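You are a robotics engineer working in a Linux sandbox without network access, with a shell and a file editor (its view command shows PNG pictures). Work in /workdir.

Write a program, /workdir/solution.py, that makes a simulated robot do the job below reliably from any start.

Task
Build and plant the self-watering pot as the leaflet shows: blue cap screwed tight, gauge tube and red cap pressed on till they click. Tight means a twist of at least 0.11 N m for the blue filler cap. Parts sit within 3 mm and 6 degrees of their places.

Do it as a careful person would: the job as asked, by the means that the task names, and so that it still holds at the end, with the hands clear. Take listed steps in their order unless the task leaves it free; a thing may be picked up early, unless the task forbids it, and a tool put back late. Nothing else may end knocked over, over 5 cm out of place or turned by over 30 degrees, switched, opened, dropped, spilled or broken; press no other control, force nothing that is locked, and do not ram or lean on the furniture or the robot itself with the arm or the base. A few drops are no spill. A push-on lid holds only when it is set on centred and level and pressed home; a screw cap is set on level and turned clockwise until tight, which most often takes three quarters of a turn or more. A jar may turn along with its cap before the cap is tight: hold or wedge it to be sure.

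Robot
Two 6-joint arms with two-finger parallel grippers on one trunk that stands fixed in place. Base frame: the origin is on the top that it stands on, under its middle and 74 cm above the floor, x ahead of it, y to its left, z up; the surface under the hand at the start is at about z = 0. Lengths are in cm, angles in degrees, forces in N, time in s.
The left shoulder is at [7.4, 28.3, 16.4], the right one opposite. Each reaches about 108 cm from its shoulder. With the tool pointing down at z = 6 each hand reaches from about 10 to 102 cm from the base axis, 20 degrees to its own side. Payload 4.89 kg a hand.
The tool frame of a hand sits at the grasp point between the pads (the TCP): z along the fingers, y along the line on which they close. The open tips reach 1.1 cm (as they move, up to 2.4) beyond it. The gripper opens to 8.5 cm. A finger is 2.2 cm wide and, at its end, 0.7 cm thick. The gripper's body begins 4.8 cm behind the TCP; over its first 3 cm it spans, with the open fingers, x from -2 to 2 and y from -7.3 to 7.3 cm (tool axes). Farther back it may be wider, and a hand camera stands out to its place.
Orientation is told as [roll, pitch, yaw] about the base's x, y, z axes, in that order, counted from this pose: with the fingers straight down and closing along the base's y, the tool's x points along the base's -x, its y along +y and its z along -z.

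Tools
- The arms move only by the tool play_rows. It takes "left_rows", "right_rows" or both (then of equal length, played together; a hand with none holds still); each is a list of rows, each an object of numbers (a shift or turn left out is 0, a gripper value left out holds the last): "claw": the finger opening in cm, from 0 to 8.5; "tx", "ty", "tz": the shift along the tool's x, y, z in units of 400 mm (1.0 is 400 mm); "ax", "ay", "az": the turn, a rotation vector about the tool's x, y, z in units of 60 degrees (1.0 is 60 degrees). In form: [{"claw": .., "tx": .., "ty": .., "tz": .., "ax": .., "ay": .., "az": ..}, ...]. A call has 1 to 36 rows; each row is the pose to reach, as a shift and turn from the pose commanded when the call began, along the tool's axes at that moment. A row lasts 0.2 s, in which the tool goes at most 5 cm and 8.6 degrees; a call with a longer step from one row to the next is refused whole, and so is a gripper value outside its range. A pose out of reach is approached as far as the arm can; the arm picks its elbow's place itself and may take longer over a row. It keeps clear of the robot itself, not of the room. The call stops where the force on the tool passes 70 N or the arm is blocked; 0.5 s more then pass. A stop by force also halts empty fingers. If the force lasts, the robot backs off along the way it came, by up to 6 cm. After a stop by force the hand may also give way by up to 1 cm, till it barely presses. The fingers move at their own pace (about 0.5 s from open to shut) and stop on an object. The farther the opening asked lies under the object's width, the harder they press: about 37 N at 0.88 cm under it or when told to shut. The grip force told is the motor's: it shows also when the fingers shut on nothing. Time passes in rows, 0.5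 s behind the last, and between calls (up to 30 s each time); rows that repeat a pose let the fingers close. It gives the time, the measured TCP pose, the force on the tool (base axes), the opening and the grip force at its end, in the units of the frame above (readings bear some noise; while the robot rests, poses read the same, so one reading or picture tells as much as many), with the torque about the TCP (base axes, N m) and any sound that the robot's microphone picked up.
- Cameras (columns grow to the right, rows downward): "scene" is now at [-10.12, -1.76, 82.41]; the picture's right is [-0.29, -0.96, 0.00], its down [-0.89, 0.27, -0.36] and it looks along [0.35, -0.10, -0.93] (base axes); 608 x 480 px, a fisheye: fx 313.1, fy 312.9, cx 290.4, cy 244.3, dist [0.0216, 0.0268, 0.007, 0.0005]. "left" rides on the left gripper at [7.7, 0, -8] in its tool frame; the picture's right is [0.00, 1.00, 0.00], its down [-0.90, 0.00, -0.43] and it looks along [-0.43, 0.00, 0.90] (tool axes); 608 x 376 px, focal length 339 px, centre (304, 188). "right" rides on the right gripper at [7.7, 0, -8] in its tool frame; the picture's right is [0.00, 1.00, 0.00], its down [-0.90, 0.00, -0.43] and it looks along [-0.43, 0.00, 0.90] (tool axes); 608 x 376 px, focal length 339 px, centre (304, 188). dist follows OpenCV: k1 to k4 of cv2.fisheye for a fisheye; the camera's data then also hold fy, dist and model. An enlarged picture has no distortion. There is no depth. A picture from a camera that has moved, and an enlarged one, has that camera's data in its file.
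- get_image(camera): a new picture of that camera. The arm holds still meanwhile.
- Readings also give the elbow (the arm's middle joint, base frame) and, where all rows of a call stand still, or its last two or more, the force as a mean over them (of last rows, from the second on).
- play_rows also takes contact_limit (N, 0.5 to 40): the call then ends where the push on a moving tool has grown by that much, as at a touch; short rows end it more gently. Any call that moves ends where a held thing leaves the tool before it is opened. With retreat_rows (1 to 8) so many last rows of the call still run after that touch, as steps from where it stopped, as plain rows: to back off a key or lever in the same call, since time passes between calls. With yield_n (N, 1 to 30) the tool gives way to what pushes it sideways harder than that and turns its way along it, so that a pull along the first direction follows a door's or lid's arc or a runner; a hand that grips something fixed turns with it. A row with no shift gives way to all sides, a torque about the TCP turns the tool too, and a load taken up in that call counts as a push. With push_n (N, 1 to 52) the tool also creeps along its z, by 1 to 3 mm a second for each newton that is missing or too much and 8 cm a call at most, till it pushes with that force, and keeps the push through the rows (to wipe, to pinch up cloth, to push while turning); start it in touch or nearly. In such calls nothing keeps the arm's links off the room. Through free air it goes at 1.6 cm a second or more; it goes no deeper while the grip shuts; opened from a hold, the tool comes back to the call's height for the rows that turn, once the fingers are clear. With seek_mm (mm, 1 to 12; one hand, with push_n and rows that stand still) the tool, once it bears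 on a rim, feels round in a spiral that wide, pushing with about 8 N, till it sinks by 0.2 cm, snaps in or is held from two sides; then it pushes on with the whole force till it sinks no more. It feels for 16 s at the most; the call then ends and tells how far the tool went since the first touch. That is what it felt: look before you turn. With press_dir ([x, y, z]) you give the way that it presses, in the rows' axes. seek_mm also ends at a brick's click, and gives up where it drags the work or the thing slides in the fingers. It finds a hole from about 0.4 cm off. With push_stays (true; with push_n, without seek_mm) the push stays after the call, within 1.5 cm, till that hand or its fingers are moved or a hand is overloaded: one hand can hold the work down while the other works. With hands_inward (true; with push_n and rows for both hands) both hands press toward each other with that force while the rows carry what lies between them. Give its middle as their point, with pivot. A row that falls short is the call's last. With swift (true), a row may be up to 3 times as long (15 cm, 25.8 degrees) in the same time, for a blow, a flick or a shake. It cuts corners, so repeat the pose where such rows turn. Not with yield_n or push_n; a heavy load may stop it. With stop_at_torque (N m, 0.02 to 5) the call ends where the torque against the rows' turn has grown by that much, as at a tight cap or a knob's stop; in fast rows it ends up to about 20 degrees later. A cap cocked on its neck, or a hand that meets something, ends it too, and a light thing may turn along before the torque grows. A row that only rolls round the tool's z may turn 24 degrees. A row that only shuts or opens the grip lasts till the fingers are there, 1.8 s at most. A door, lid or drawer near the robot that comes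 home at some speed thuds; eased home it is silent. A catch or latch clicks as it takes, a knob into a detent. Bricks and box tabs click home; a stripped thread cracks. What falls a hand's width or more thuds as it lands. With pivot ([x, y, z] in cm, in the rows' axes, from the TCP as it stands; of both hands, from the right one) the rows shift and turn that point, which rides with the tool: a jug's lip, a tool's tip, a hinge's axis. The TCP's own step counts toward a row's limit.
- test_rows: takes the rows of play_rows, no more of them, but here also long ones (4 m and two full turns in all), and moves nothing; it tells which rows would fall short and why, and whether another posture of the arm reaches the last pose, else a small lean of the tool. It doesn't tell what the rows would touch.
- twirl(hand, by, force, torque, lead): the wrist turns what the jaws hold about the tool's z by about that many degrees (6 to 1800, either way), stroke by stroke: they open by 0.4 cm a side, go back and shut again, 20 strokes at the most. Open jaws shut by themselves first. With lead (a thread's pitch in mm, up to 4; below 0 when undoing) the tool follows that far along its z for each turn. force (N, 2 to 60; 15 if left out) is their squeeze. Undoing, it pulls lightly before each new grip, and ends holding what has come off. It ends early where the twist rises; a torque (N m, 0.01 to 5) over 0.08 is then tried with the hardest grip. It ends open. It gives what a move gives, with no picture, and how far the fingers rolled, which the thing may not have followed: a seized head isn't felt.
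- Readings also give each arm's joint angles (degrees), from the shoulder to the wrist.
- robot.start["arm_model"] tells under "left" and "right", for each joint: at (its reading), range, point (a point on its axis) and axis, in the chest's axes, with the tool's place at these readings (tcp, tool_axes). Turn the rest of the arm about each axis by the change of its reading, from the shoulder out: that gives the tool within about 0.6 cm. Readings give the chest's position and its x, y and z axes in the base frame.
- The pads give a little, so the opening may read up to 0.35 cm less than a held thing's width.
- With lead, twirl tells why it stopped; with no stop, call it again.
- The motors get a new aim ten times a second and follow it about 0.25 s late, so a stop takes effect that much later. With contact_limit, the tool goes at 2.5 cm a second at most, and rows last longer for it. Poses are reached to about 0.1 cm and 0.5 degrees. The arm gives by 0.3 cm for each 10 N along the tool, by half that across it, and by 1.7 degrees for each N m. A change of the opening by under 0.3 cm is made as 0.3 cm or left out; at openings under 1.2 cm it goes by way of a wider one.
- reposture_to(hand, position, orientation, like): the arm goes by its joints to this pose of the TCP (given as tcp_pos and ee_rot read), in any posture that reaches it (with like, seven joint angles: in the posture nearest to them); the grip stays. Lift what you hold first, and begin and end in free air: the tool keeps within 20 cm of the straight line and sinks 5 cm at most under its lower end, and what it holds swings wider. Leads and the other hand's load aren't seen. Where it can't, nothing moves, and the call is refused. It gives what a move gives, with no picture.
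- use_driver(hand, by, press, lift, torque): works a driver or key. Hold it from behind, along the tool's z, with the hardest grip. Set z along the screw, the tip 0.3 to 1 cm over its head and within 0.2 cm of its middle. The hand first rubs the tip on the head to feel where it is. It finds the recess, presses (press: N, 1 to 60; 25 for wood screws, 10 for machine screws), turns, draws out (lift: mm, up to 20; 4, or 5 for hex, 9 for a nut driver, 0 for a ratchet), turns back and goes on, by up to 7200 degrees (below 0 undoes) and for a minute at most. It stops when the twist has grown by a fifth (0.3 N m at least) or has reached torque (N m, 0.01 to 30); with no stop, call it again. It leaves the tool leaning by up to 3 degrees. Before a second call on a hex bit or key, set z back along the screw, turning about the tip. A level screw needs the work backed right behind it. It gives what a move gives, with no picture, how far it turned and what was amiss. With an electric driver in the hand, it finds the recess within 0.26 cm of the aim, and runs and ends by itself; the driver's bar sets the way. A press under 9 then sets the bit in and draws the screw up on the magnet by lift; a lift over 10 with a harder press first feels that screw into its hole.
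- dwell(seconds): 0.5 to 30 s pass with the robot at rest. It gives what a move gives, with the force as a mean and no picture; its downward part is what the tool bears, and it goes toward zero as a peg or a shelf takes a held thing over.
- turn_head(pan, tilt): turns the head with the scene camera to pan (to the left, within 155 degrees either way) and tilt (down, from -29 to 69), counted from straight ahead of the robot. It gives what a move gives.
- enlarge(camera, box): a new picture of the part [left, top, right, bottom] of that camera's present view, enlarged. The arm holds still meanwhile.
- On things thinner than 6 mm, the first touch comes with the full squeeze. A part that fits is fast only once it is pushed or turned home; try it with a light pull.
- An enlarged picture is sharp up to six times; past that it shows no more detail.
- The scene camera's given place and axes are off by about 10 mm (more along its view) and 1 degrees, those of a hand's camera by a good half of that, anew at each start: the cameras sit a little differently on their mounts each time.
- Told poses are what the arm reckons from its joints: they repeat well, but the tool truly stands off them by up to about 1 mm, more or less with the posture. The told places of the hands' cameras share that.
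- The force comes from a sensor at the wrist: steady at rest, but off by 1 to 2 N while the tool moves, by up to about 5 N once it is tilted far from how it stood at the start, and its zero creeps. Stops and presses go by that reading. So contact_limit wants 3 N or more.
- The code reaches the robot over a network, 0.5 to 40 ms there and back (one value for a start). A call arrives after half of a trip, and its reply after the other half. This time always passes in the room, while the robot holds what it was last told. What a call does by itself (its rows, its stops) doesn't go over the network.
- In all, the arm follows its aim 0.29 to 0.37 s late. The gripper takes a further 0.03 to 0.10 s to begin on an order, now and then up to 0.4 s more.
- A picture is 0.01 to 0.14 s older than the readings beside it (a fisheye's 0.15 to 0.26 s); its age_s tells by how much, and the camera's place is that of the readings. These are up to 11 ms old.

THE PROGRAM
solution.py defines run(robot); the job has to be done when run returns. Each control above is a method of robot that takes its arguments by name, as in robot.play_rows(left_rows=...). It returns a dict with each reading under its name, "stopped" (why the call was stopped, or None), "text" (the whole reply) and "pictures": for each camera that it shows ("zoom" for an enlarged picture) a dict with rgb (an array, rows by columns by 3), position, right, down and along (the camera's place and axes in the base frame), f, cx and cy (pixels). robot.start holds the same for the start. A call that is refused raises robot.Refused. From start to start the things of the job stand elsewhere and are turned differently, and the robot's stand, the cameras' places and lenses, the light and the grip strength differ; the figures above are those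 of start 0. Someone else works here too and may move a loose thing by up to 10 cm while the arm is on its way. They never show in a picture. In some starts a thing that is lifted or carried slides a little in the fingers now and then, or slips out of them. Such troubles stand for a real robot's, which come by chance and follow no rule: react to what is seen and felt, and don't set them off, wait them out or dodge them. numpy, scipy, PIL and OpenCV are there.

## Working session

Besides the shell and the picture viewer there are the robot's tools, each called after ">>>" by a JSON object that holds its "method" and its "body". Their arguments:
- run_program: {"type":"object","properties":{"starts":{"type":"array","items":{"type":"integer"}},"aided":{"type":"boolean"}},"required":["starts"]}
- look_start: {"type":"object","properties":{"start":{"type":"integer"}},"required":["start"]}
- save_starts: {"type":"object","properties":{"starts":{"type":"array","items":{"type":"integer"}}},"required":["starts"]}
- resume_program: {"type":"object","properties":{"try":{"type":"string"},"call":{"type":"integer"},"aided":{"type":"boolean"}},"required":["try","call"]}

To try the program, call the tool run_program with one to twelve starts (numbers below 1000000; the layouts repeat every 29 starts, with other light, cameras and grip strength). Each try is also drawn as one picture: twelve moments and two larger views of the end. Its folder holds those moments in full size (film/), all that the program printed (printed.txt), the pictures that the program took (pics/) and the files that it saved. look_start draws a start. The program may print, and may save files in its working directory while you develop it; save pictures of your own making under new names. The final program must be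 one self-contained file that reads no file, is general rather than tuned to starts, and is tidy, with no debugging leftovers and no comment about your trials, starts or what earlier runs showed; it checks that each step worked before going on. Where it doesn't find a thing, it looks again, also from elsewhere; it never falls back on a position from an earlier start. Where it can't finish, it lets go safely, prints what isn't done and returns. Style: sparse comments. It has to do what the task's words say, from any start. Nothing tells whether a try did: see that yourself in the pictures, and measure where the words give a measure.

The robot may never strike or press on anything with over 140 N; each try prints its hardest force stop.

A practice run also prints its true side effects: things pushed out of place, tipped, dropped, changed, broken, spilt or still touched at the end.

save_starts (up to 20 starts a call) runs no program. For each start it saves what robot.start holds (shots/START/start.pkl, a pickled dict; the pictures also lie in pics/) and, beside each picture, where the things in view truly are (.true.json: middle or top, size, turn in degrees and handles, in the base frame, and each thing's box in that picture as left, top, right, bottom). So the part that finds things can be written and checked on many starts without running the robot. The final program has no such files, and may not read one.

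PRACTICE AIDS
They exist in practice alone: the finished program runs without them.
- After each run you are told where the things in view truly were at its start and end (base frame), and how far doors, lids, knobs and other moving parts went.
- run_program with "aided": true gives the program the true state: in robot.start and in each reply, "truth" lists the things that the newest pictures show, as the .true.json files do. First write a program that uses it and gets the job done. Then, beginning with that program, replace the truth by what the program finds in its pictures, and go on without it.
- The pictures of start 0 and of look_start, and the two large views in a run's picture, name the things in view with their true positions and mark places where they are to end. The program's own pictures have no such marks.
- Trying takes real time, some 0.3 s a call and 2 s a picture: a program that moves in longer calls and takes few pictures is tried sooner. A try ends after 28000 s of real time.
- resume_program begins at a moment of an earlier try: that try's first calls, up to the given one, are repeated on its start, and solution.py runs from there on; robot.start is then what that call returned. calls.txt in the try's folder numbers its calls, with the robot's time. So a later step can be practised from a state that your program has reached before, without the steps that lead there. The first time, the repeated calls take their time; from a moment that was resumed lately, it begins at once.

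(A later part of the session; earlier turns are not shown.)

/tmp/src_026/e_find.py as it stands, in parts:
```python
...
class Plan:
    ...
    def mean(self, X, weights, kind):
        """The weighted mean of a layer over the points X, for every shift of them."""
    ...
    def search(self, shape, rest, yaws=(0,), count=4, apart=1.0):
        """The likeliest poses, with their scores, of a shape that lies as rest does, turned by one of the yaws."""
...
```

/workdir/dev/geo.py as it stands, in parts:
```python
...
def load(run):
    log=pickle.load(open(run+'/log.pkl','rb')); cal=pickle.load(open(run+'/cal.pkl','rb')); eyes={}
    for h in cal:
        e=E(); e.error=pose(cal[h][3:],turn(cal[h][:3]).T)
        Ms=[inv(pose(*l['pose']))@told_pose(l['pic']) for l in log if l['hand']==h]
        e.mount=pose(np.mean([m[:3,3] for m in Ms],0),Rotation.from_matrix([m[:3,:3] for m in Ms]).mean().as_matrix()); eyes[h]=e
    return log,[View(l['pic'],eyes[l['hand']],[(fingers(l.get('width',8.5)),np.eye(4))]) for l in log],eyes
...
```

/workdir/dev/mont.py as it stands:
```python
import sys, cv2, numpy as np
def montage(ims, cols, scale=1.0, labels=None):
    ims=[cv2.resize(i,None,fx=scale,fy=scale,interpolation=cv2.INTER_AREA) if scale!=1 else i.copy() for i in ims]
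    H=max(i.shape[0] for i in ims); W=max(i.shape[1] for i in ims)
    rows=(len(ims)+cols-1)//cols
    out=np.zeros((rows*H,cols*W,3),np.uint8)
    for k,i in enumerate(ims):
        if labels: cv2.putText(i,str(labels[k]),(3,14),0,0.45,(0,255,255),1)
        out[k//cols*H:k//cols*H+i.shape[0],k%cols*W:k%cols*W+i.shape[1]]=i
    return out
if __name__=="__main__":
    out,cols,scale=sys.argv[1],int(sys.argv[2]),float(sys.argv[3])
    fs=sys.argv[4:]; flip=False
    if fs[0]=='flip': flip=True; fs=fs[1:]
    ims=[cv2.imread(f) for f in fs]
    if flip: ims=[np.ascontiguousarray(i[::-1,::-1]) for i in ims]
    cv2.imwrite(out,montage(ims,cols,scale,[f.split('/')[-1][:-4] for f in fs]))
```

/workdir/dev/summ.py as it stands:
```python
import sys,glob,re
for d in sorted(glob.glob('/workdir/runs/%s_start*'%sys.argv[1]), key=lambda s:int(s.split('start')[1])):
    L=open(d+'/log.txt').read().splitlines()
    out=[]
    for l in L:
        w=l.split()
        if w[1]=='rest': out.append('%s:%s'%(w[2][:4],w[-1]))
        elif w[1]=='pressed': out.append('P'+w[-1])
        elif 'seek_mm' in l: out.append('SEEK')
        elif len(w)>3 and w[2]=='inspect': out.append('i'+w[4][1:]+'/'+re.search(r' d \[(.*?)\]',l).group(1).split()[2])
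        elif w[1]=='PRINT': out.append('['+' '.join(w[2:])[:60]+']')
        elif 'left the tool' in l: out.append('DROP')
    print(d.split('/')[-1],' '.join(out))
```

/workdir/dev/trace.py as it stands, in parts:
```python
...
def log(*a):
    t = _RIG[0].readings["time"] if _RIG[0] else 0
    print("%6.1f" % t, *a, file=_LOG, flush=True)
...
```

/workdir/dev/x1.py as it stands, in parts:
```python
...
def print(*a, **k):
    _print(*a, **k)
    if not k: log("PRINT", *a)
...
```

```bash
cd /workdir; python3 dev/summ.py 026 | cut -c1-330; sed -n '/== float/,/== deck/p' runs/026_start27/log.txt | cut -c1-215 | head -50
```

```text
026_start22 wick:0.02 i0.67/0.04 i0.65/-0.56 floa:-0.05 i0.80/0.04 i0.77/-0.45 deck:0.01 i0.70/0.05 i0.58/-0.36 stra:-0.02 i0.87/-0. i0.42/0.02 blue:0.55 i0.73/0.54 i0.74/-0.21 i0.73/-0.06 i0.73/-0.83 gaug:0.15 i0.67/0.08 i0.67/-0.68 red:0.12 i0.86/0.01 i0.86/-0.77 inne:-0.05 i0.79/-0.07 i0.79/-0.85 plan:-0.03 i0.64/0.02 i0.63/-
026_start23 wick:0.04 i0.70/0.04 i0.65/-0.45 floa:-0.07 i0.84/0.01 i0.82/-0.41 deck:0.05 i0.82/0.08 i0.82/-0.84 stra:-0.01 i0.90/0.01 i0.89/-0.72 blue:0.56 i0.77/0.52 i0.77/-0.26 i0.74/-0.06 i0.72/-0.81 SEEK gaug:0.20 i0.74/0.1 i0.74/-0.66 red:0.12 i0.86/0.01 i0.87/-0.76 inne:-0.05 i0.85/-0.08 i0.84/-0.87 plan:-0.01 i0.63/0.01 i
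026_start24 wick:0.03 i0.66/0.04 i0.64/-0.42 floa:-0.01 i0.82/0.09 i0.80/-0.37 deck:0.03 i0.83/0.07 i0.79/-0.84 stra:-0.00 i0.88/0.06 i0.87/-0.7 blue:0.59 i0.82/0.58 i0.82/-0.2 i0.79/-0.01 i0.78/-0.78 gaug:0.22 i0.73/0.17 i0.73/-0.58 red:0.14 i0.80/0.05 i0.79/-0.71 inne:-0.04 i0.74/-0. i0.73/-0.78 plan:0.01 i0.65/0.09 i0.64/-0.6
026_start25 wick:-0.05 i0.75/0.07 i0.73/-0.54 floa:-0.08 i0.86/-0.01 i0.86/-0.58 deck:0.01 i0.74/0.01 i0.68/-0.32 stra:-0.03 i0.86/0.03 i0.86/-0.72 blue:0.55 i0.78/0.5 i0.78/-0.28 i0.70/-0.01 i0.69/-0.76 gaug:0.18 i0.74/0.07 i0.74/-0.69 red:0.12 i0.87/0.06 i0.87/-0.71 inne:-0.08 i0.78/-0.09 i0.78/-0.87 plan:0.02 i0.50/-0.02 i0.4
026_start26 wick:-0.01 i0.68/-0.01 i0.62/-0.57 floa:0.02 i0.74/0.03 i0.70/-0.4 deck:-0.03 i0.73/-0. i0.73/-0.78 stra:0.02 i0.91/-0. i0.90/-0.76 [blue cap: the blue cap is not where it was] blue:0.58 i0.73/0.58 i0.73/-0.19 i0.71/-0.01 i0.70/-0.76 gaug:0.17 i0.73/0.07 i0.72/-0.69 red:0.14 i0.85/0.05 i0.85/-0.71 inne:-0.07 i0.80/-0
026_start27 wick:-0.05 i0.68/-0.03 i0.67/-0.6 floa:0.07 i0.73/0.11 i0.74/-0.32 SEEK SEEK floa:0.36 [float: the float is caught 0.4 cm over its seat] SEEK SEEK floa:0.28 [float: the float is caught 0.3 cm over its seat] SEEK floa:0.22 i0.79/0.04 i0.47/0.15 deck:-0.01 i0.75/0.12 i0.65/-0.29 stra:-0.02 i0.88/-0.02 i0.88/-0.77 blue:
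026_start28 wick:0.00 i0.72/0.01 i0.69/-0.55 SEEK SEEK floa:0.41 [float: the float is caught 0.4 cm over its seat] SEEK floa:0.14 i0.84/0.02 i0.83/-0.36 deck:-0.03 i0.84/-0.07 i0.84/-0.86 stra:0.01 i0.89/0.01 i0.87/-0.74 blue:1.01 i0.84/0.58 i0.84/-0.2 i0.70/-0.02 i0.70/-0.79 gaug:0.15 i0.72/0.08 i0.72/-0.67 [red cap: the red ca
026_start29 wick:-0.04 i0.73/-0.03 i0.69/-0.62 floa:-0.06 i0.85/-0.04 i0.82/-0.5 deck:0.06 i0.74/0.06 i0.74/-0.7 stra:0.02 i0.90/0.05 i0.89/-0.69 blue:0.61 i0.77/0.56 i0.78/-0.2 i0.75/0. i0.74/-0.77 SEEK gaug:0.20 i0.74/0.14 i0.74/-0.61 red:0.18 i0.86/0.08 i0.86/-0.7 inne:0.01 i0.79/-0.04 i0.79/-0.83 plan:0.04 i0.62/0.08 i0.61/-
026_start30 wick:-0.04 i0.85/0. i0.65/-0.05 floa:-0.05 i0.63/0.04 i0.60/-0.11 deck:0.02 i0.67/0.14 i0.63/-0.27 stra:0.01 i0.91/0.05 i0.91/-0.69 blue:0.57 i0.86/0.58 i0.86/-0.22 i0.72/-0.04 i0.71/-0.81 gaug:0.20 i0.64/0.11 i0.62/-0.61 red:0.16 i0.82/0.03 i0.82/-0.74 inne:-0.07 i0.82/-0.04 i0.82/-0.82 plan:0.02 i0.65/0.06 i0.64/-0
026_start31 wick:0.06 i0.68/0.06 i0.67/-0.48 floa:0.13 i0.79/0.04 i0.77/-0.36 deck:0.03 i0.74/0.03 i0.74/-0.74 stra:0.00 i0.86/0.01 i0.85/-0.74 blue:0.58 i0.77/0.58 i0.77/-0.2 i0.71/-0.04 i0.70/-0.81 gaug:0.18 i0.68/0.1 i0.68/-0.65 red:0.13 i0.82/0.02 i0.82/-0.74 inne:-0.05 i0.78/-0.08 i0.78/-0.86 plan:-0.05 i0.59/0.05 i0.59/-0.
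026_start32 wick:-0.02 i0.84/0.01 i0.67/0.09 floa:0.00 i0.67/0.05 i0.62/-0.16 [deck: the deck is not where it was] deck:0.08 i0.71/-0.07 i0.68/-0.25 stra:0.01 i0.91/0.02 i0.91/-0.74 blue:0.60 i0.78/0.6 i0.77/-0.18 i0.71/-0.03 i0.70/-0.81 gaug:0.24 i0.59/0.11 i0.58/-0.59 red:0.15 i0.88/0.05 i0.87/-0.73 inne:-0.06 i0.81/-0.05 i0.8
026_start46 wick:-0.03 i0.82/0.05 i0.74/-0.37 floa:-0.05 i0.80/0.04 i0.75/-0.24 [deck: no way to grip the deck] deck:-0.01 i0.77/0.03 i0.77/-0.75 stra:-0.05 i0.87/-0. i0.85/-0.73 blue:0.52 i0.69/0.5 i0.70/-0.25 i0.72/-0.06 i0.71/-0.83 gaug:0.22 i0.73/0.16 i0.73/-0.59 red:0.10 i0.80/0.05 i0.80/-0.7 inne:-0.10 i0.79/-0.09 i0.79/-0
 119.0 == float
 119.0 grasp float left Seat 0>0 lean 8 yaw 15 twist 5 room 1.00 G [0.27 0.07 7.77] 0.6s
 124.3 #54 refit1 FLOAT q0.84 p0.52 n257 at [28.09 31.93  0.4 ] d [ 0.06 -0.02  0.  ] r [0. 0. 0.] t0
 133.4   l play_rows {'contact_limit': 5} tcp [28.37 31.99  8.16] F [0.6 0.2 0.6] M [0.01 0.09 0.02] w 2.76 
 133.4 #55 refit1 FLOAT q0.84 p0.58 n253 at [28.07 31.93  0.4 ] d [-0.02 -0.    0.  ] r [0. 0. 0.] t0
 136.3   grip 0.00 -> 0.35 39.6 F [0.6 0.4 0.6]
 138.9 #56 check_hold FLOAT q0.69 p0.65 n161 at [27.99 31.85  2.2 ] d [ 0.02 -0.03  0.02] r [-0.2  0.3 -0. ] t0
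 145.2 #57 track_assembly ? q0.79 p1.00 n768 at [31.01  2.62  0.  ] d [0.   0.01 0.  ] r [0. 0. 0.] t0
 145.2 #58 check_hold FLOAT q0.80 p0.70 n190 at [31.53 -0.73  4.87] d [ 0.03 -0.   -0.01] r [-0.2  0.6  0. ] t1
 145.2 #59 track_mouth M1 q0.70 p1.00 n294 at [31.02  2.61  0.  ] d [ 0.01 -0.    0.  ] r [0. 0. 0.] t0
 146.8 #60 check_hold FLOAT q0.79 p0.70 n188 at [31.51 -0.8   2.25] d [ 0.01 -0.01 -0.01] r [-0.1  0.1  0. ] t0
 146.8 #61 track_mouth M1 q0.65 p1.00 n243 at [30.99  2.6   0.  ] d [-0.03 -0.01  0.  ] r [0. 0. 0.] t0
 148.2 #62 check_hold FLOAT q0.81 p0.66 n185 at [31.6  -0.84  2.16] d [ 0.01  0.   -0.02] r [-0.1  0.1  0. ] t0
 148.2 #63 track_mouth M1 q0.64 p1.00 n241 at [31.02  2.61  0.  ] d [0.03 0.01 0.  ] r [0. 0. 0.] t0
 149.7 #64 check_hold FLOAT q0.80 p0.69 n187 at [31.5  -0.76  2.19] d [ 0.01  0.   -0.01] r [-0.1 -0.  -0. ] t0
 149.7 #65 track_mouth M1 q0.66 p1.00 n242 at [30.99  2.59  0.  ] d [-0.03 -0.02  0.  ] r [0. 0. 0.] t0
 154.7   l play_rows {'contact_limit': 4} tcp [31.78 -0.89  8.57] F [0.1 0.1 0.6] M [ 0.   -0.02  0.03] w 0.32 stopped in row 15 (left hand): the force on the tool changed by as much as was asked; the commanded pose
 154.7 rest float 0.07
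 156.2   grip 1.40 -> 1.4 0.1 F [0.2 0.4 0.6]
 158.7 #66 track_assembly ? q0.79 p1.00 n780 at [31.    2.61  0.  ] d [0.01 0.03 0.  ] r [ 0.  0. -0.] t0
 158.7 #67 inspect FLOAT q0.73 p0.51 n271 at [31.55 -0.85  0.91] d [ 0.01 -0.07  0.11] r [ 0.1 -0.4 -0. ] t0
 158.7 #68 inspect FLOAT q0.74 p0.46 n270 at [31.49 -0.8   1.28] d [-0.04 -0.01 -0.32] r [-0.7 -0.6  0. ] t1
 158.7 grasp float left Seat 1>0 lean 1 yaw -46 twist -2 room 1.00 G [0.   0.   7.64] 0.2s
 161.9 #69 refit1 FLOAT q0.74 p0.48 n257 at [31.44 -0.77  1.28] d [-0.05  0.03 -0.  ] r [0. 0. 0.] t1
 171.0   l play_rows {'contact_limit': 5} tcp [31.33 -0.65  8.88] F [0.5 0.  0.4] M [0.01 0.03 0.01] w 2.69 
 171.0 #70 refit1 FLOAT q0.73 p0.43 n252 at [31.41 -0.74  1.28] d [-0.03  0.03  0.  ] r [0. 0. 0.] t1
 174.1   grip 0.00 -> 0.32 39.4 F [0.4 1.  0.8]
 176.6 #71 check_hold FLOAT q0.78 p0.64 n213 at [31.34 -0.78  3.09] d [ 0.05 -0.03  0.03] r [-0.4  1.  -0. ] t0
 180.7 #72 track_assembly ? q0.80 p1.00 n832 at [30.99  2.6   0.  ] d [-0.01 -0.02  0.  ] r [0. 0. 0.] t0
 180.7 #73 check_hold FLOAT q0.81 p0.65 n213 at [31.55 -0.73  4.82] d [-0.01  0.    0.02] r [-0.1  0.2 -0. ] t0
 180.7 #74 track_mouth M1 q0.72 p1.00 n344 at [31.01  2.58  0.  ] d [ 0.02 -0.02  0.  ] r [0. 0. 0.] t0
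 182.4 #75 check_hold FLOAT q0.82 p0.57 n212 at [31.5  -0.78  2.19] d [ 0.   -0.    0.03] r [-0.   0.2  0. ] t0
 182.4 #76 track_mouth M1 q0.71 p1.00 n257 at [31.01  2.6   0.  ] d [0.   0.02 0.  ] r [0. 0. 0.] t0
 183.9   l play_rows {'contact_limit': 4} tcp [31.52 -0.64  9.74] F [0.3 0.5 0.7] M [0.01 0.06 0.  ] w 0.32 stopped in row 4 (left hand): the force on the tool changed by as much as was asked; the commanded pose now
 185.7   l play_rows {'contact_limit': 9} tcp [31.48 -0.59  9.66] F [0.4 0.6 1.2] M [-0.01  0.05  0.01] w 0.32 stopped in row 6 (left hand): the force on the tool changed by as much as was asked; the commanded pose 
 189.1   l play_rows {'push_n': 9, 'seek_mm': 2.5, 'press_dir': [0.015707317311820675, 0.013960457859606222, 0.9997791685163357]} tcp [31.47 -0.61  8.89] F [0.3 0.2 1.1] M [-0.03 -0.01  0.  ] w 0.32 stopped in row 3
 206.4   l play_rows {'push_n': 9, 'seek_mm': 2.5, 'press_dir': [0.02094241988335696, 0.012214321445076174, 0.9997060695029645]} tcp [31.35 -0.63  8.83] F [ 3.  -0.1  6.3] M [-0.05 -0.26  0.03] w 0.32  the left tool
 206.4 rest float 0.36
 206.4 PRINT float: the float is caught 0.4 cm over its seat
 214.2 #77 track_assembly ? q0.80 p1.00 n819 at [30.88  2.64  0.  ] d [-0.14  0.04  0.  ] r [ 0.   0.  -0.7] t0
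 214.2 #78 check_hold FLOAT q0.80 p0.67 n217 at [31.49 -0.75  4.8 ] d [0.09 0.01 0.01] r [-0.  1. -0.] t1
 214.2 #79 track_mouth M1 q0.73 p1.00 n355 at [30.88  2.63  0.  ] d [ 0.01 -0.01  0.  ] r [0. 0. 0.] t0
 215.8 #80 check_hold FLOAT q0.83 p0.64 n220 at [31.36 -0.77  2.21] d [ 0.02 -0.    0.01] r [ 0.   0.5 -0. ] t0
 215.8 #81 track_mouth M1 q0.72 p1.00 n251 at [30.88  2.61  0.  ] d [-0.   -0.02  0.  ] r [0. 0. 0.] t0
 217.6   l play_rows {'contact_limit': 4} tcp [31.33 -0.57  9.61] F [0.  0.1 0.6] M [0.06 0.04 0.02] w 0.32 stopped in row 6 (left hand): the force on the tool changed by as much as was asked; the commanded pose now
 219.4   l play_rows {'contact_limit': 9} tcp [31.31 -0.54  9.57] F [-0.5  0.7  1. ] M [0.04 0.02 0.03] w 0.32 stopped in row 6 (left hand): the force on the tool changed by as much as was asked; the commanded pose 
 222.8   l play_rows {'push_n': 9, 'seek_mm': 2.5, 'press_dir': [0.03664370870655628, 0.012208795821480057, 0.9992538135613088]} tcp [31.32 -0.56  8.81] F [0. 0. 1.] M [0.05 0.02 0.01] w 0.32 stopped in row 3 (left 
 240.1   l play_rows {'push_n': 9, 'seek_mm': 2.5, 'press_dir': [0.0314107590781283, 0.012210972482823167, 0.9994319668517511]} tcp [31.6  -0.6   8.78] F [-3.8  0.7  8.9] M [-0.04  0.23  0.  ] w 0.32  the left tool 
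 240.1 rest float 0.28
 240.1 PRINT float: the float is caught 0.3 cm over its seat
```

```bash
cd /workdir; grep -E "survey1 FLOAT|camera" runs/026_start28/log.txt | cut -c1-150; sed -n '/== float/,/== deck/p' runs/026_start28/log.txt | cut -c1-190 | head -30;  sed -n '/== plant/,$p' runs/026_start26/log.txt | cut -c1-190 | head -32
```

```text
  29.8 camera [ 0.07  0.29 -0.22] [-0.21  0.13  0.42] tank [30.44  0.2 ] 16.4 misfit 0.018
  34.4 #26 survey1 FLOAT q0.77 p0.74 n127 at [27.94 31.99  0.4 ] d [0.01 0.   0.  ] r [0. 0. 0.] t0
  68.5 camera [ 0.07  0.48 -0.36] [0.74 0.   0.07] tank [30.43  0.24] 16.2 misfit 0.022
 114.6 == float
 114.6 grasp float left Seat 0>0 lean 8 yaw 15 twist 5 room 1.00 G [0.27 0.07 7.77] 0.7s
 120.4 #49 refit1 FLOAT q0.87 p0.65 n261 at [28.01 32.    0.4 ] d [0.07 0.01 0.  ] r [0. 0. 0.] t0
 129.4   l play_rows {'contact_limit': 5} tcp [28.33 32.05  8.22] F [ 0.1 -0.5  0. ] M [0.06 0.02 0.  ] w 2.76 
 129.4 #50 refit1 FLOAT q0.89 p0.62 n259 at [28.03 32.02  0.4 ] d [0.02 0.03 0.  ] r [0. 0. 0.] t0
 132.3   grip 0.00 -> 0.32 31.2 F [ 0.3 -0.2  0.4]
 134.8 #51 check_hold FLOAT q0.34 p0.68 n132 at [28.17 32.08  2.15] d [-0.14  0.04 -0.02] r [-0.  -0.8 -0. ] t1
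 134.8 #52 check_hold FLOAT q0.70 p0.54 n207 at [27.76 32.    1.39] d [0.3  0.03 0.81] r [-0.2  0.5  0. ] t0
 140.6 #53 track_assembly ? q0.82 p1.00 n653 at [30.47  0.19  0.  ] d [ 0.01 -0.    0.  ] r [0.  0.  0.1] t0
 140.6 #54 check_hold FLOAT q0.67 p0.50 n206 at [31.56  3.39  4.72] d [-0.02 -0.    0.05] r [-0.  -0.2  0. ] t0
 140.6 #55 track_mouth M1 q0.70 p1.00 n278 at [30.47  0.18  0.  ] d [ 0.   -0.01  0.  ] r [0. 0. 0.] t0
 142.1 #56 check_hold FLOAT q0.64 p0.43 n208 at [31.49  3.51  2.18] d [ 0.03 -0.01  0.04] r [0.  0.5 0. ] t1
 142.1 #57 track_mouth M1 q0.71 p1.00 n243 at [30.48  0.2   0.  ] d [0.01 0.02 0.  ] r [0. 0. 0.] t0
 144.5   l play_rows {'contact_limit': 4} tcp [32.07  3.35 10.2 ] F [ 0.2 -0.5  0.5] M [0.04 0.05 0.02] w 0.32 stopped in row 9 (left hand): the force on the tool changed by as much as was a
 146.3   l play_rows {'contact_limit': 9} tcp [32.07  3.32 10.2 ] F [ 0.1 -0.7  0.8] M [0.04 0.11 0.02] w 0.32 stopped in row 6 (left hand): the force on the tool changed by as much as was a
 163.5   l play_rows {'push_n': 9, 'seek_mm': 2.5, 'press_dir': [-0.1460830285624116, 0.0034532048690989383, 0.9892663059773975]} tcp [32.19  3.26 10.05] F [ 1.7 -0.2  6.9] M [ 0.03 -0.02  0
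 180.3   l play_rows {'push_n': 9, 'seek_mm': 2.5, 'press_dir': [-0.13398618541829202, 0.006918311668116092, 0.9909590501532934]} tcp [32.08  3.24  9.87] F [-0.1  0.1  9.1] M [0.   0.03 0.01
 180.3 rest float 0.41
 180.3 PRINT float: the float is caught 0.4 cm over its seat
 187.9 #58 track_assembly ? q0.81 p1.00 n694 at [30.45  0.17  0.  ] d [-0.03 -0.03  0.  ] r [ 0.  0. -0.] t0
 187.9 #59 check_hold FLOAT q0.78 p0.56 n206 at [31.58  3.41  4.81] d [-0.02  0.02  0.05] r [ 0.   0.2 -0. ] t0
 187.9 #60 track_mouth M1 q0.70 p1.00 n281 at [30.47  0.16  0.  ] d [ 0.02 -0.02  0.  ] r [0. 0. 0.] t0
 189.5 #61 check_hold FLOAT q0.78 p0.51 n208 at [31.58  3.4   2.12] d [-0.01 -0.    0.04] r [0.  0.2 0. ] t0
 189.5 #62 track_mouth M1 q0.66 p1.00 n228 at [30.42  0.18  0.  ] d [-0.04  0.03  0.  ] r [0. 0. 0.] t0
 190.8 #63 check_hold FLOAT q0.78 p0.52 n208 at [31.59  3.48  2.17] d [-0.02 -0.01  0.05] r [0.1 0.1 0. ] t0
 190.8 #64 track_mouth M1 q0.64 p1.00 n219 at [30.46  0.2   0.  ] d [0.04 0.01 0.  ] r [0. 0. 0.] t0
 194.2   l play_rows {'contact_limit': 4} tcp [31.96  3.28  9.9 ] F [ 0.8 -0.5  0. ] M [0.05 0.11 0.04] w 0.32 stopped in row 14 (left hand): the force on the tool changed by as much as was 
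 195.9   l play_rows {'contact_limit': 9} tcp [31.98  3.26  9.9 ] F [ 0.7 -0.3  0.1] M [0.04 0.09 0.04] w 0.32 stopped in row 6 (left hand): the force on the tool changed by as much as was a
 213.1   l play_rows {'push_n': 9, 'seek_mm': 2.5, 'press_dir': [-0.12879559657756284, 0.0051923543388996685, 0.9916575688001628]} tcp [32.02  3.12  9.75] F [ 2.1 -0.5  4.2] M [-0.04 -0.06  
 213.1 rest float 0.14
 577.4 == plant
 577.4 grasp plant right Seat 0>0 lean 0 yaw -15 twist -11 room 0.71 G [0.   0.   6.25] 0.5s
 584.3 #160 refit1 PLANT q0.71 p0.54 n302 at [ 40.02 -30.99   0.4 ] d [-0.    0.01  0.  ] r [0.  0.  0.1] t0
 593.3   r play_rows {'contact_limit': 5} tcp [ 40.06 -31.05   6.68] F [-0.1 -0.2  0.4] M [ 0.04 -0.01 -0.01] w 6.43 
 593.3 #161 refit1 PLANT q0.65 p0.51 n258 at [ 40.04 -31.     0.4 ] d [ 0.02 -0.01  0.  ] r [0.  0.  0.2] t0
 596.5   grip 2.90 -> 4.04 24.3 F [-1.   0.2  2.8]
 598.8 #162 check_hold PLANT q0.65 p0.52 n239 at [ 40.01 -30.96   2.13] d [ 0.01  0.07 -0.01] r [-0.  -0.   0.1] t0
 605.6 #163 track_assembly ? q0.78 p1.00 n1010 at [31.92 -0.37 -0.  ] d [0.06 0.03 0.  ] r [ 0.   0.  -0.1] t0
 605.6 #164 check_hold PLANT q0.65 p0.55 n233 at [35.33  1.73 10.48] d [ 0.01  0.01 -0.01] r [-0.   0.1  0.1] t0
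 605.6 #165 track_mouth POT q0.59 p0.71 n194 at [35.45  1.67  3.15] d [ 0.04 -0.02  0.  ] r [0. 0. 0.] t0
 607.5 #166 check_hold PLANT q0.61 p0.55 n231 at [35.44  1.72  7.84] d [ 0.02 -0.01 -0.01] r [0. 0. 0.] t0
 607.5 #167 track_mouth POT q0.64 p0.64 n185 at [35.44  1.67  3.15] d [-0.01  0.    0.  ] r [0. 0. 0.] t0
 609.0 #168 check_hold PLANT q0.63 p0.54 n231 at [35.44  1.72  7.85] d [-0. -0. -0.] r [ 0. -0.  0.] t0
 609.0 #169 track_mouth POT q0.64 p0.61 n184 at [35.44  1.66  3.15] d [-0.   -0.01  0.  ] r [0. 0. 0.] t0
 610.5 #170 check_hold PLANT q0.61 p0.56 n231 at [35.44  1.72  7.86] d [ 0.  0. -0.] r [0. 0. 0.] t0
 610.5 #171 track_mouth POT q0.66 p0.64 n184 at [35.44  1.66  3.15] d [ 0. -0.  0.] r [0. 0. 0.] t0
 618.0   r play_rows {'contact_limit': 4} tcp [35.44  1.66 10.42] F [-1.   0.6  0.7] M [-0.1  -0.11 -0.01] w 4.04 stopped in row 28 (right hand): the force on the tool changed by as much as 
 619.8   r play_rows {'contact_limit': 9} tcp [35.41  1.69 10.41] F [-0.7  1.2  0.7] M [-0.15 -0.11 -0.01] w 4.04 stopped in row 6 (right hand): the force on the tool changed by as much as w
 637.1   r play_rows {'push_n': 9, 'seek_mm': 2.5, 'press_dir': [0.003490651415223733, -0.003490630148980776, 0.9999878153526975]} tcp [35.44  1.51 10.41] F [-0.7  2.1  7.9] M [ 0.06 -0.04 -
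 653.9   r play_rows {'push_n': 9, 'seek_mm': 2.5, 'press_dir': [8.673617379884035e-19, -0.008726535498373936, 0.9999619230641714]} tcp [35.47  1.4  10.38] F [-0.5  1.9  7.7] M [ 0.13 -0.09 
 653.9 rest plant 0.48
 653.9 PRINT plant: the plant is caught 0.5 cm over its seat
 661.5 #172 track_assembly ? q0.72 p1.00 n1011 at [31.9  -0.36 -0.  ] d [-0.06  0.04  0.  ] r [0.  0.  0.2] t0
 661.5 #173 check_hold PLANT q0.39 p0.54 n233 at [35.44  1.78 10.44] d [0.13 0.01 0.06] r [ 0.2 -0.3  0.7] t0
 661.5 #174 check_hold PLANT q0.66 p0.54 n259 at [35.48  1.63 10.02] d [-0.15 -0.01  0.43] r [-0.2 -0.2  1.5] t1
 661.5 #175 track_mouth POT q0.64 p0.69 n191 at [35.39  1.5   3.15] d [ 0.02 -0.22  0.  ] r [0. 0. 0.] t0
 663.5 #176 check_hold PLANT q0.62 p0.53 n244 at [35.34  1.57  7.88] d [ 0.01  0.   -0.  ] r [-0.1  0.1  0.2] t0
 663.5 #177 track_mouth POT q0.68 p0.62 n183 at [35.39  1.45  3.15] d [ 0.   -0.05  0.  ] r [0. 0. 0.] t0
 665.0 #178 check_hold PLANT q0.63 p0.56 n244 at [35.38  1.46  7.87] d [0. 0. 0.] r [-0.   0.   0.1] t0
 665.0 #179 track_mouth POT q0.71 p0.68 n183 at [35.4   1.43  3.15] d [ 0.01 -0.01  0.  ] r [0. 0. 0.] t0
 672.0   r play_rows {'contact_limit': 4} tcp [35.43  1.47 10.38] F [-0.2  0.7  1.8] M [-0.05 -0.03 -0.01] w 4.0 stopped in row 31 (right hand): the force on the tool changed by as much as w
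 672.0 rest plant -0.01
```

```bash
cd /workdir; cat > dev/holdstat.py <<'E'
import glob,re,sys,numpy as np,collections
S=collections.defaultdict(list)
for r in sys.argv[1:]:
  for d in sorted(glob.glob('/workdir/runs/%s_start*'%r)):
    first=True
    for l in open(d+'/log.txt'):
        if ' grip ' in l: first=True
        m=re.search(r'#(\d+) check_hold (\w+) q(\S+) .* d \[(.*?)\] r \[(.*?)\]',l)
        if m:
            v=np.r_[float(m[3]),np.array(m[4].split(),float),np.array(m[5].split(),float)]
            S[m[2],first].append(v)
            if abs(v[1])>.085 or abs(v[3])>.12 or v[0]<.45 or abs(v[5])>2: print(d[14:],m[1],m[2],first,v)
            first=False
np.set_printoptions(precision=2,suppress=True)
for k,v in sorted(S.items()): v=np.array(v); print(k,len(v),'q%.2f'%np.median(v[:,0]),'mean',v[:,1:4].mean(0),'p90',np.percentile(np.abs(v[:,1:]),90,axis=0))
E
python3 dev/holdstat.py 019 026
```

```text
019_start11 140 RED_CAP True [ 0.55 -0.13  0.04 -0.05  0.2  -0.3  -0.  ]
019_start13 47 WICK False [ 0.44 -0.02  0.    0.01  0.1  -0.1   0.  ]
019_start13 48 WICK False [ 0.45  0.37  0.01 -0.07 -0.1   6.1   0.  ]
019_start14 75 DECK False [ 0.78  0.08 -0.05  0.22 -0.2   3.5   0.9 ]
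019_start14 115 BLUE_CAP False [ 0.7   0.02 -0.02  0.23  0.3   0.2  -0.  ]
019_start14 130 TUBE False [ 0.72 -0.03 -0.   -0.14  0.1  -0.   -0.  ]
019_start18 123 TUBE False [ 0.74 -0.03 -0.   -0.14  0.    0.3   0.  ]
019_start20 129 RED_CAP True [ 0.82 -0.08  0.1  -0.14  0.5  -0.4   0.  ]
026_start24 73 DECK True [ 0.83  0.13  0.01  0.09  0.1   1.5  -0.5 ]
026_start26 173 PLANT False [ 0.39  0.13  0.01  0.06  0.2  -0.3   0.7 ]
026_start26 174 PLANT False [ 0.66 -0.15 -0.01  0.43 -0.2  -0.2   1.5 ]
026_start27 78 FLOAT False [ 0.8   0.09  0.01  0.01 -0.    1.   -0.  ]
026_start27 83 FLOAT False [ 0.81  0.23  0.   -0.01  0.1   2.1   0.  ]
026_start28 51 FLOAT True [ 0.34 -0.14  0.04 -0.02 -0.   -0.8  -0.  ]
026_start28 52 FLOAT False [ 0.7   0.3   0.03  0.81 -0.2   0.5   0.  ]
026_start28 142 POT False [ 0.78  0.03  0.01 -0.13 -0.2   0.   -0.  ]
026_start31 152 PLANT False [ 0.43  0.15  0.02  0.09  0.   -0.6   0.6 ]
026_start31 153 PLANT False [ 0.6  -0.12 -0.01  0.32 -0.2   0.6   1.3 ]
026_start32 90 STRAINER False [ 0.8  -0.06 -0.01 -0.16  0.2   0.1   0.  ]
('BLUE_CAP', False) 86 q0.79 mean [ 0. -0.  0.] p90 [0.01 0.01 0.02 0.1  0.2  0.  ]
('BLUE_CAP', True) 23 q0.84 mean [-0.01  0.02 -0.01] p90 [0.05 0.08 0.06 0.3  0.3  0.  ]
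('DECK', False) 125 q0.74 mean [ 0. -0.  0.] p90 [0.03 0.02 0.03 0.1  0.3  0.2 ]
('DECK', True) 26 q0.77 mean [ 0.  0. -0.] p90 [0.03 0.04 0.03 0.2  1.25 0.5 ]
('FLOAT', False) 88 q0.78 mean [0.   0.   0.02] p90 [0.03 0.01 0.03 0.2  0.4  0.  ]
('FLOAT', True) 24 q0.76 mean [0.02 0.   0.01] p90 [0.07 0.06 0.03 0.2  1.   0.  ]
('PLANT', False) 88 q0.61 mean [0.01 0.   0.01] p90 [0.04 0.01 0.02 0.1  0.3  0.13]
('PLANT', True) 27 q0.62 mean [ 0.    0.   -0.02] p90 [0.04 0.07 0.05 0.14 0.34 0.2 ]
('POT', False) 74 q0.75 mean [ 0.01  0.   -0.  ] p90 [0.01 0.   0.01 0.07 0.1  0.  ]
('POT', True) 23 q0.79 mean [0.   0.01 0.01] p90 [0.03 0.06 0.05 0.1  0.2  0.  ]
('RED_CAP', False) 72 q0.82 mean [ 0. -0. -0.] p90 [0.01 0.01 0.02 0.2  0.3  0.  ]
('RED_CAP', True) 23 q0.89 mean [-0.02  0.01 -0.03] p90 [0.07 0.06 0.1  0.3  0.48 0.  ]
('STRAINER', False) 74 q0.84 mean [ 0.   -0.   -0.01] p90 [0.02 0.01 0.02 0.2  0.3  0.  ]
('STRAINER', True) 25 q0.87 mean [0.   0.01 0.01] p90 [0.04 0.05 0.04 0.6  0.5  0.  ]
('TUBE', False) 131 q0.66 mean [ 0.   -0.   -0.01] p90 [0.02 0.   0.03 0.   0.1  0.  ]
('TUBE', True) 23 q0.73 mean [ 0.01 -0.02 -0.03] p90 [0.05 0.07 0.06 0.3  0.2  0.  ]
('WICK', False) 69 q0.71 mean [ 0. -0. -0.] p90 [0.03 0.01 0.02 0.2  0.42 0.  ]
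('WICK', True) 23 q0.75 mean [ 0.03 -0.01  0.  ] p90 [0.07 0.07 0.03 0.3  0.88 0.  ]
```

```bash
cd /workdir; grep "survey1 DECK" runs/026_start46/log.txt | cut -c1-150;  sed -n '/== deck/,/== strainer/p' runs/026_start46/log.txt | grep -v "sightings1.*q0.[0-2]" | cut -c1-170 | head -22; grep -E "^1[5-9][0-9]\.|^2[0-2][0-9]\." runs/026_start46/tests.txt | cut -c1-260 | head -12; echo; grep "survey1 DECK" runs/026_start32/log.txt | cut -c1-150; sed -n '/== deck/,/== strainer/p' runs/026_start32/log.txt | grep -v "sightings1.*q0.[0-2]"| cut -c1-190 | head -14
```

```text
  34.8 #14 survey1 DECK q0.78 p0.67 n665 at [42.7  33.38  1.75] d [0.11 0.13 0.05] r [ 0.1 -1.  -2.7] t1
 154.1 == deck
 154.1 no grasp left deck
 161.1 no grasp right deck
 163.2 no grasp left deck
 166.4 no grasp right deck
 166.4 PRINT deck: no way to grip the deck
 193.0 #56 sightings1 DECK q0.78 p0.65 n665 at [42.7  33.39  1.76] d [-0.06 -0.04  0.06] r [-0.  -1.2 -2.8] t1
 193.0 #57 sightings1 DECK q0.35 p0.79 n673 at [25.7  13.67  1.36] d [0.23 0.1  0.06] r [-1.4 -1.3  0.1] t2
 193.0 #58 sightings1 DECK q0.38 p0.61 n603 at [42.72 32.36  2.  ] d [0.21 0.43 0.3 ] r [-0.  -0.9 -0.2] t1
 193.0 #60 sightings1 DECK q0.34 p0.43 n679 at [48.01 29.44  1.72] d [-0.12  0.01  0.42] r [ 1.5 -1.1  0.9] t2
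 193.0 #61 sightings1 DECK q0.33 p0.59 n664 at [41.53 33.52  6.68] d [0.   0.09 0.28] r [-0.5 -0.7 -2.7] t1
 193.0 #62 sightings1 DECK q0.32 p0.72 n679 at [25.7  15.65  6.72] d [ 0.18 -0.28  0.32] r [-0.7  2.1  0.2] t2
 193.0 #63 sightings1 DECK q0.30 p0.57 n633 at [41.27 32.29  6.83] d [-0.    0.36  0.43] r [-0.6 -0.8  2. ] t1
 193.0 #65 sightings1 DECK q0.39 p0.76 n681 at [25.72 14.76  6.21] d [-0.05  0.33 -0.19] r [-2.6  3.1  0.2] t4
 200.0 #66 sightings2 DECK q0.74 p0.66 n643 at [42.68 33.37  1.9 ] d [-0.02 -0.02  0.13] r [0.3 0.1 0. ] t1
 200.0 grasp deck left Seat 1>0 lean 7 yaw -3 twist -8 room 0.49 G [-3.48 -0.    2.58] 0.7s
 204.7 #67 refit1 DECK q0.75 p0.61 n485 at [42.73 33.33  1.87] d [ 0.06 -0.04 -0.03] r [-0.2  0.  -0. ] t1
 212.9   l play_rows {'contact_limit': 5} tcp [46.16 33.17  4.48] F [ 1.6 -0.4 -0.2] M [ 0.05  0.23 -0.01] w 7.44 
 212.9 #68 refit1 DECK q0.69 p0.54 n431 at [42.73 33.34  1.87] d [-0.01  0.01  0.  ] r [-0.1 -0.3  0.1] t1
 215.8   grip 4.60 -> 5.79 41.9 F [ 1.4  0.  -0.2]
 218.1 #69 check_hold DECK q0.68 p0.54 n408 at [42.67 33.35  3.67] d [ 0.03 -0.    0.  ] r [0.  0.9 0.2] t0
 223.5 #70 check_hold DECK q0.72 p0.70 n408 at [24.64  0.33 11.89] d [0.   0.01 0.  ] r [-0.1 -0.1  0. ] t0
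161.1 right [45.4 32.7  3.3] dir [ 0.84 -0.04 -0.54] far 78.0 twist 111 n16 right hand would fall short: row 11, 12, 13, 14, 15, 16 (row 11: the arm would meet the other arm; short by 1.0 cm and 2.0 degrees; no clear posture reaches the last pose from here; it
166.4 right [45.2 32.7  2.9] dir [ 0.84 -0.04 -0.54] far 77.9 twist 111 n16 right hand would fall short: row 11, 12, 13, 14, 15, 16 (row 11: the arm would meet the other arm; short by 1.4 cm and 3.0 degrees; no clear posture reaches the last pose from here; it
166.4 right [44.9 32.7  2.9] dir [ 0.91 -0.04 -0.42] far 77.6 twist 110 n16 right hand would fall short: row 10, 11, 12, 13, 14, 15, 16 (row 10: the arm would meet the other arm; short by 3.6 cm and 9.0 degrees; no clear posture reaches the last pose from here
200.0 left [45.5 33.3  3.5] dir [-0.12  0.01 -0.99] far 43.4 twist -9 n6 every row is in reach
200.0 left [24.8 -2.6  6.6] dir [-0.01  0.14 -0.99] far 51.7 twist -31 n12 every row is in reach
218.1 left [24.8 -2.5  6.7] dir [-0.02  0.12 -0.99] far 51.3 twist -31 n12 every row is in reach

  35.1 #14 survey1 DECK q0.79 p0.65 n617 at [32.29 32.9   1.56] d [ 0.09 -0.01 -0.14] r [-1.8 -4.9  1. ] t5
 160.6 == deck
 160.6 grasp deck left Seat 5>0 lean 5 yaw -56 twist -77 room 1.00 G [-3.65  0.35  2.45] 0.9s
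 167.0 #59 refit1 DECK q0.10 p0.42 n563 at [32.46 32.45  1.53] d [ 0.17 -0.46 -0.03] r [-0.5  1.2  0.3] t4
 167.0 PRINT deck: the deck is not where it was
 174.3 #60 sightings1 DECK q0.79 p0.65 n659 at [30.27 30.62  1.4 ] d [ 0.07 -0.18 -0.3 ] r [-0.  -4.4 -0.2] t4
 174.3 #64 sightings1 DECK q0.32 p0.52 n614 at [31.47 30.56  1.46] d [-0.22  0.01 -0.24] r [-0.6 -1.  -0. ] t1
 174.3 #69 sightings1 DECK q0.34 p0.63 n641 at [25.46 17.61  6.52] d [ 0.02 -0.18  0.12] r [-0.3  0.3 -0.1] t0
 180.8 #70 sightings2 DECK q0.77 p0.63 n681 at [30.29 30.63  1.47] d [0.02 0.01 0.07] r [ 0.2 -0.5 -0. ] t5
 180.8 grasp deck left Seat 5>0 lean 7 yaw -57 twist -64 room 0.56 G [-3.81  0.19  2.28] 1.0s
 186.8 #71 refit1 DECK q0.75 p0.61 n529 at [30.33 30.68  1.41] d [ 0.04  0.05 -0.06] r [-0.  -0.  -0.1] t5
 195.2   l play_rows {'contact_limit': 5} tcp [31.11 34.37  3.78] F [ 0.3  0.1 -0.1] M [0.   0.02 0.04] w 8.25 
 195.2 #72 refit1 DECK q0.75 p0.55 n426 at [30.3  30.69  1.45] d [-0.03  0.    0.04] r [-0.3  0.1 -0.1] t5
 198.1   grip 4.60 -> 5.81 36.5 F [0.1 0.1 0. ]
 200.4 #73 check_hold DECK q0.79 p0.48 n416 at [30.31 30.75  3.28] d [ 0.02  0.03 -0.03] r [ 0.1 -0.1 -0. ] t5
```

```bash
cd /workdir; python3 - <<'E'
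import json,glob
for s in sorted(glob.glob('shots/*'),key=lambda s:int(s.split('/')[1])):
    f=glob.glob(s+'/pics/*scene.true.json') or glob.glob(s+'/**/*scene*.true.json',recursive=True)
    t=json.load(open(f[0])); t=t if isinstance(t,list) else t.get('things',t)
    d={x['name']:x for x in t}
    g=lambda k:next((v for n,v in d.items() if k in n),None)
    L=g('leaflet'); D=g('deck'); B=g('blue planter'); T=g('teal')
    if s.endswith('/0'): print(L)
    print(s[6:],L and (L['centre'],L['yaw']),'deck',D and (D['centre'][:2],D['yaw']),'trays',B and B['centre'][:2],T and T['centre'][:2])
E
python3 dev/mont.py /tmp/m.jpg 2 1 $(ls runs/026_start46/pics/*_left.png | sed -n '2p') $(ls runs/026_start46/pics/*_left.png | sed -n '7p')
```

```text
{'name': 'self-watering pot leaflet', 'centre': [61.3, -2.1, 13.3], 'size': [42.0, 19.3, 26.5], 'yaw': -88.0, 'tilt': 0, 'foot_top_z': [0.0, 26.5], 'box': [137, 63, 303, 188]}
0 ([61.3, -2.1, 13.3], -88.0) deck ([39.5, 25.2], -97.0) trays [35.0, 32.0] [34.3, -26.7]
1 ([55.5, 3.0, 13.3], -90.0) deck ([34.9, 24.9], 40.0) trays [30.0, 32.0] [30.0, -26.0]
2 ([60.5, 3.0, 13.3], -90.0) deck ([40.3, 26.2], -40.0) trays [35.0, 32.0] [35.0, -26.0]
3 ([55.5, 3.0, 13.3], -90.0) deck ([32.3, 32.9], -101.0) trays [30.0, 32.0] [28.9, -26.6]
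4 ([60.8, 3.6, 13.3], -91.0) deck ([41.0, 34.9], 38.0) trays [35.0, 32.0] [34.1, -25.2]
5 ([60.5, 3.0, 13.3], -90.0) deck ([41.7, 34.2], -170.0) trays [35.0, 32.0] [35.0, -26.0]
6 ([61.3, 2.9, 13.3], -90.0) deck ([37.7, 36.8], 69.0) trays [35.0, 32.0] [34.6, -25.9]
7 ([56.0, 4.8, 13.3], -89.0) deck ([37.5, 27.0], 96.0) trays [30.0, 32.0] [28.5, -25.0]
8 ([60.5, 3.0, 13.3], -90.0) deck ([49.5, 34.1], 12.0) trays [35.0, 32.0] [35.0, -26.0]
9 ([60.5, 3.0, 13.3], -90.0) deck ([41.1, 36.7], 158.0) trays [35.0, 32.0] [35.0, -26.0]
10 ([60.7, -6.2, 13.3], -89.0) deck ([39.2, 31.1], 167.0) trays [35.0, 27.0] [35.0, -31.0]
11 ([61.2, 2.4, 13.3], -88.0) deck ([39.4, 31.2], -46.0) trays [35.0, 27.0] [35.0, -31.0]
12 ([60.9, 3.2, 13.3], -91.0) deck ([44.4, 36.9], -175.0) trays [35.0, 32.0] [35.0, -26.0]
13 ([60.7, 1.5, 13.3], -90.0) deck ([50.0, 35.3], -1.0) trays [35.0, 32.0] [35.0, -26.0]
14 ([61.1, 0.8, 13.3], -91.0) deck ([44.4, 35.8], -156.0) trays [35.0, 32.0] [35.0, -26.0]
15 ([60.8, 0.6, 13.3], -90.0) deck ([38.0, 23.0], 107.0) trays [35.0, 32.0] [35.0, -26.0]
16 ([60.5, 3.0, 13.3], -90.0) deck ([47.5, 34.4], -58.0) trays [35.0, 32.0] [35.0, -26.0]
17 ([56.4, 3.5, 13.3], -91.0) deck ([42.6, 33.4], 177.0) trays [29.7, 30.7] [30.0, -26.0]
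18 ([61.3, 0.0, 13.3], -88.0) deck ([40.1, 26.3], -90.0) trays [34.8, 31.7] [35.0, -26.0]
19 ([61.1, 1.4, 13.3], -89.0) deck ([43.0, 38.8], 169.0) trays [35.0, 32.0] [35.0, -26.0]
20 ([60.5, 3.0, 13.3], -90.0) deck ([39.9, 29.0], 41.0) trays [35.0, 32.0] [34.1, -25.9]
21 ([55.8, 4.5, 13.3], -91.0) deck ([33.2, 35.4], -178.0) trays [30.0, 32.0] [30.0, -26.0]
22 ([61.3, 4.4, 13.3], -90.0) deck ([38.7, 36.3], 113.0) trays [35.0, 32.0] [35.0, -26.0]
23 ([61.0, 0.2, 13.3], -90.0) deck ([39.9, 35.0], 87.0) trays [35.0, 32.0] [35.0, -26.0]
24 ([61.4, 2.0, 13.3], -90.0) deck ([48.9, 35.1], -8.0) trays [35.0, 32.0] [35.0, -26.0]
25 ([60.5, -2.0, 13.3], -90.0) deck ([38.9, 23.9], -81.0) trays [35.0, 27.0] [35.0, -31.0]
26 ([60.8, 3.2, 13.3], -90.0) deck ([41.0, 35.6], -85.0) trays [35.0, 32.0] [35.0, -26.0]
27 ([61.2, -0.7, 13.3], -91.0) deck ([43.0, 35.0], -131.0) trays [35.0, 32.0] [35.0, -26.0]
28 ([60.5, 3.0, 13.3], -90.0) deck ([48.5, 34.1], 51.0) trays [35.0, 32.0] [33.6, -24.5]
29 ([61.3, -2.1, 13.3], -88.0) deck ([39.5, 25.2], -97.0) trays [35.0, 32.0] [34.3, -26.7]
30 ([55.5, 3.0, 13.3], -90.0) deck ([34.9, 24.9], 40.0) trays [30.0, 32.0] [30.0, -26.0]
31 ([60.5, 3.0, 13.3], -90.0) deck ([40.3, 26.2], -40.0) trays [35.0, 32.0] [35.0, -26.0]
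32 ([55.5, 3.0, 13.3], -90.0) deck ([32.3, 32.9], -101.0) trays [30.0, 32.0] [28.8, -26.7]
33 ([60.8, 3.6, 13.3], -91.0) deck ([41.0, 34.9], 38.0) trays [35.0, 32.0] [34.1, -25.2]
34 ([60.5, 3.0, 13.3], -90.0) deck ([41.7, 34.2], -170.0) trays [35.0, 32.0] [35.0, -26.0]
35 ([61.3, 2.9, 13.3], -90.0) deck ([37.7, 36.8], 69.0) trays [35.0, 32.0] [34.6, -25.9]
36 ([56.0, 4.8, 13.3], -89.0) deck ([37.5, 27.0], 96.0) trays [30.0, 32.0] [28.5, -25.0]
37 ([60.5, 3.0, 13.3], -90.0) deck ([49.5, 34.1], 12.0) trays [35.0, 32.0] [35.0, -26.0]
38 ([60.5, 3.0, 13.3], -90.0) deck ([41.1, 36.7], 158.0) trays [35.0, 32.0] [35.0, -26.0]
39 ([60.7, -6.2, 13.3], -89.0) deck ([39.2, 31.1], 167.0) trays [35.0, 27.0] [35.0, -31.0]
```

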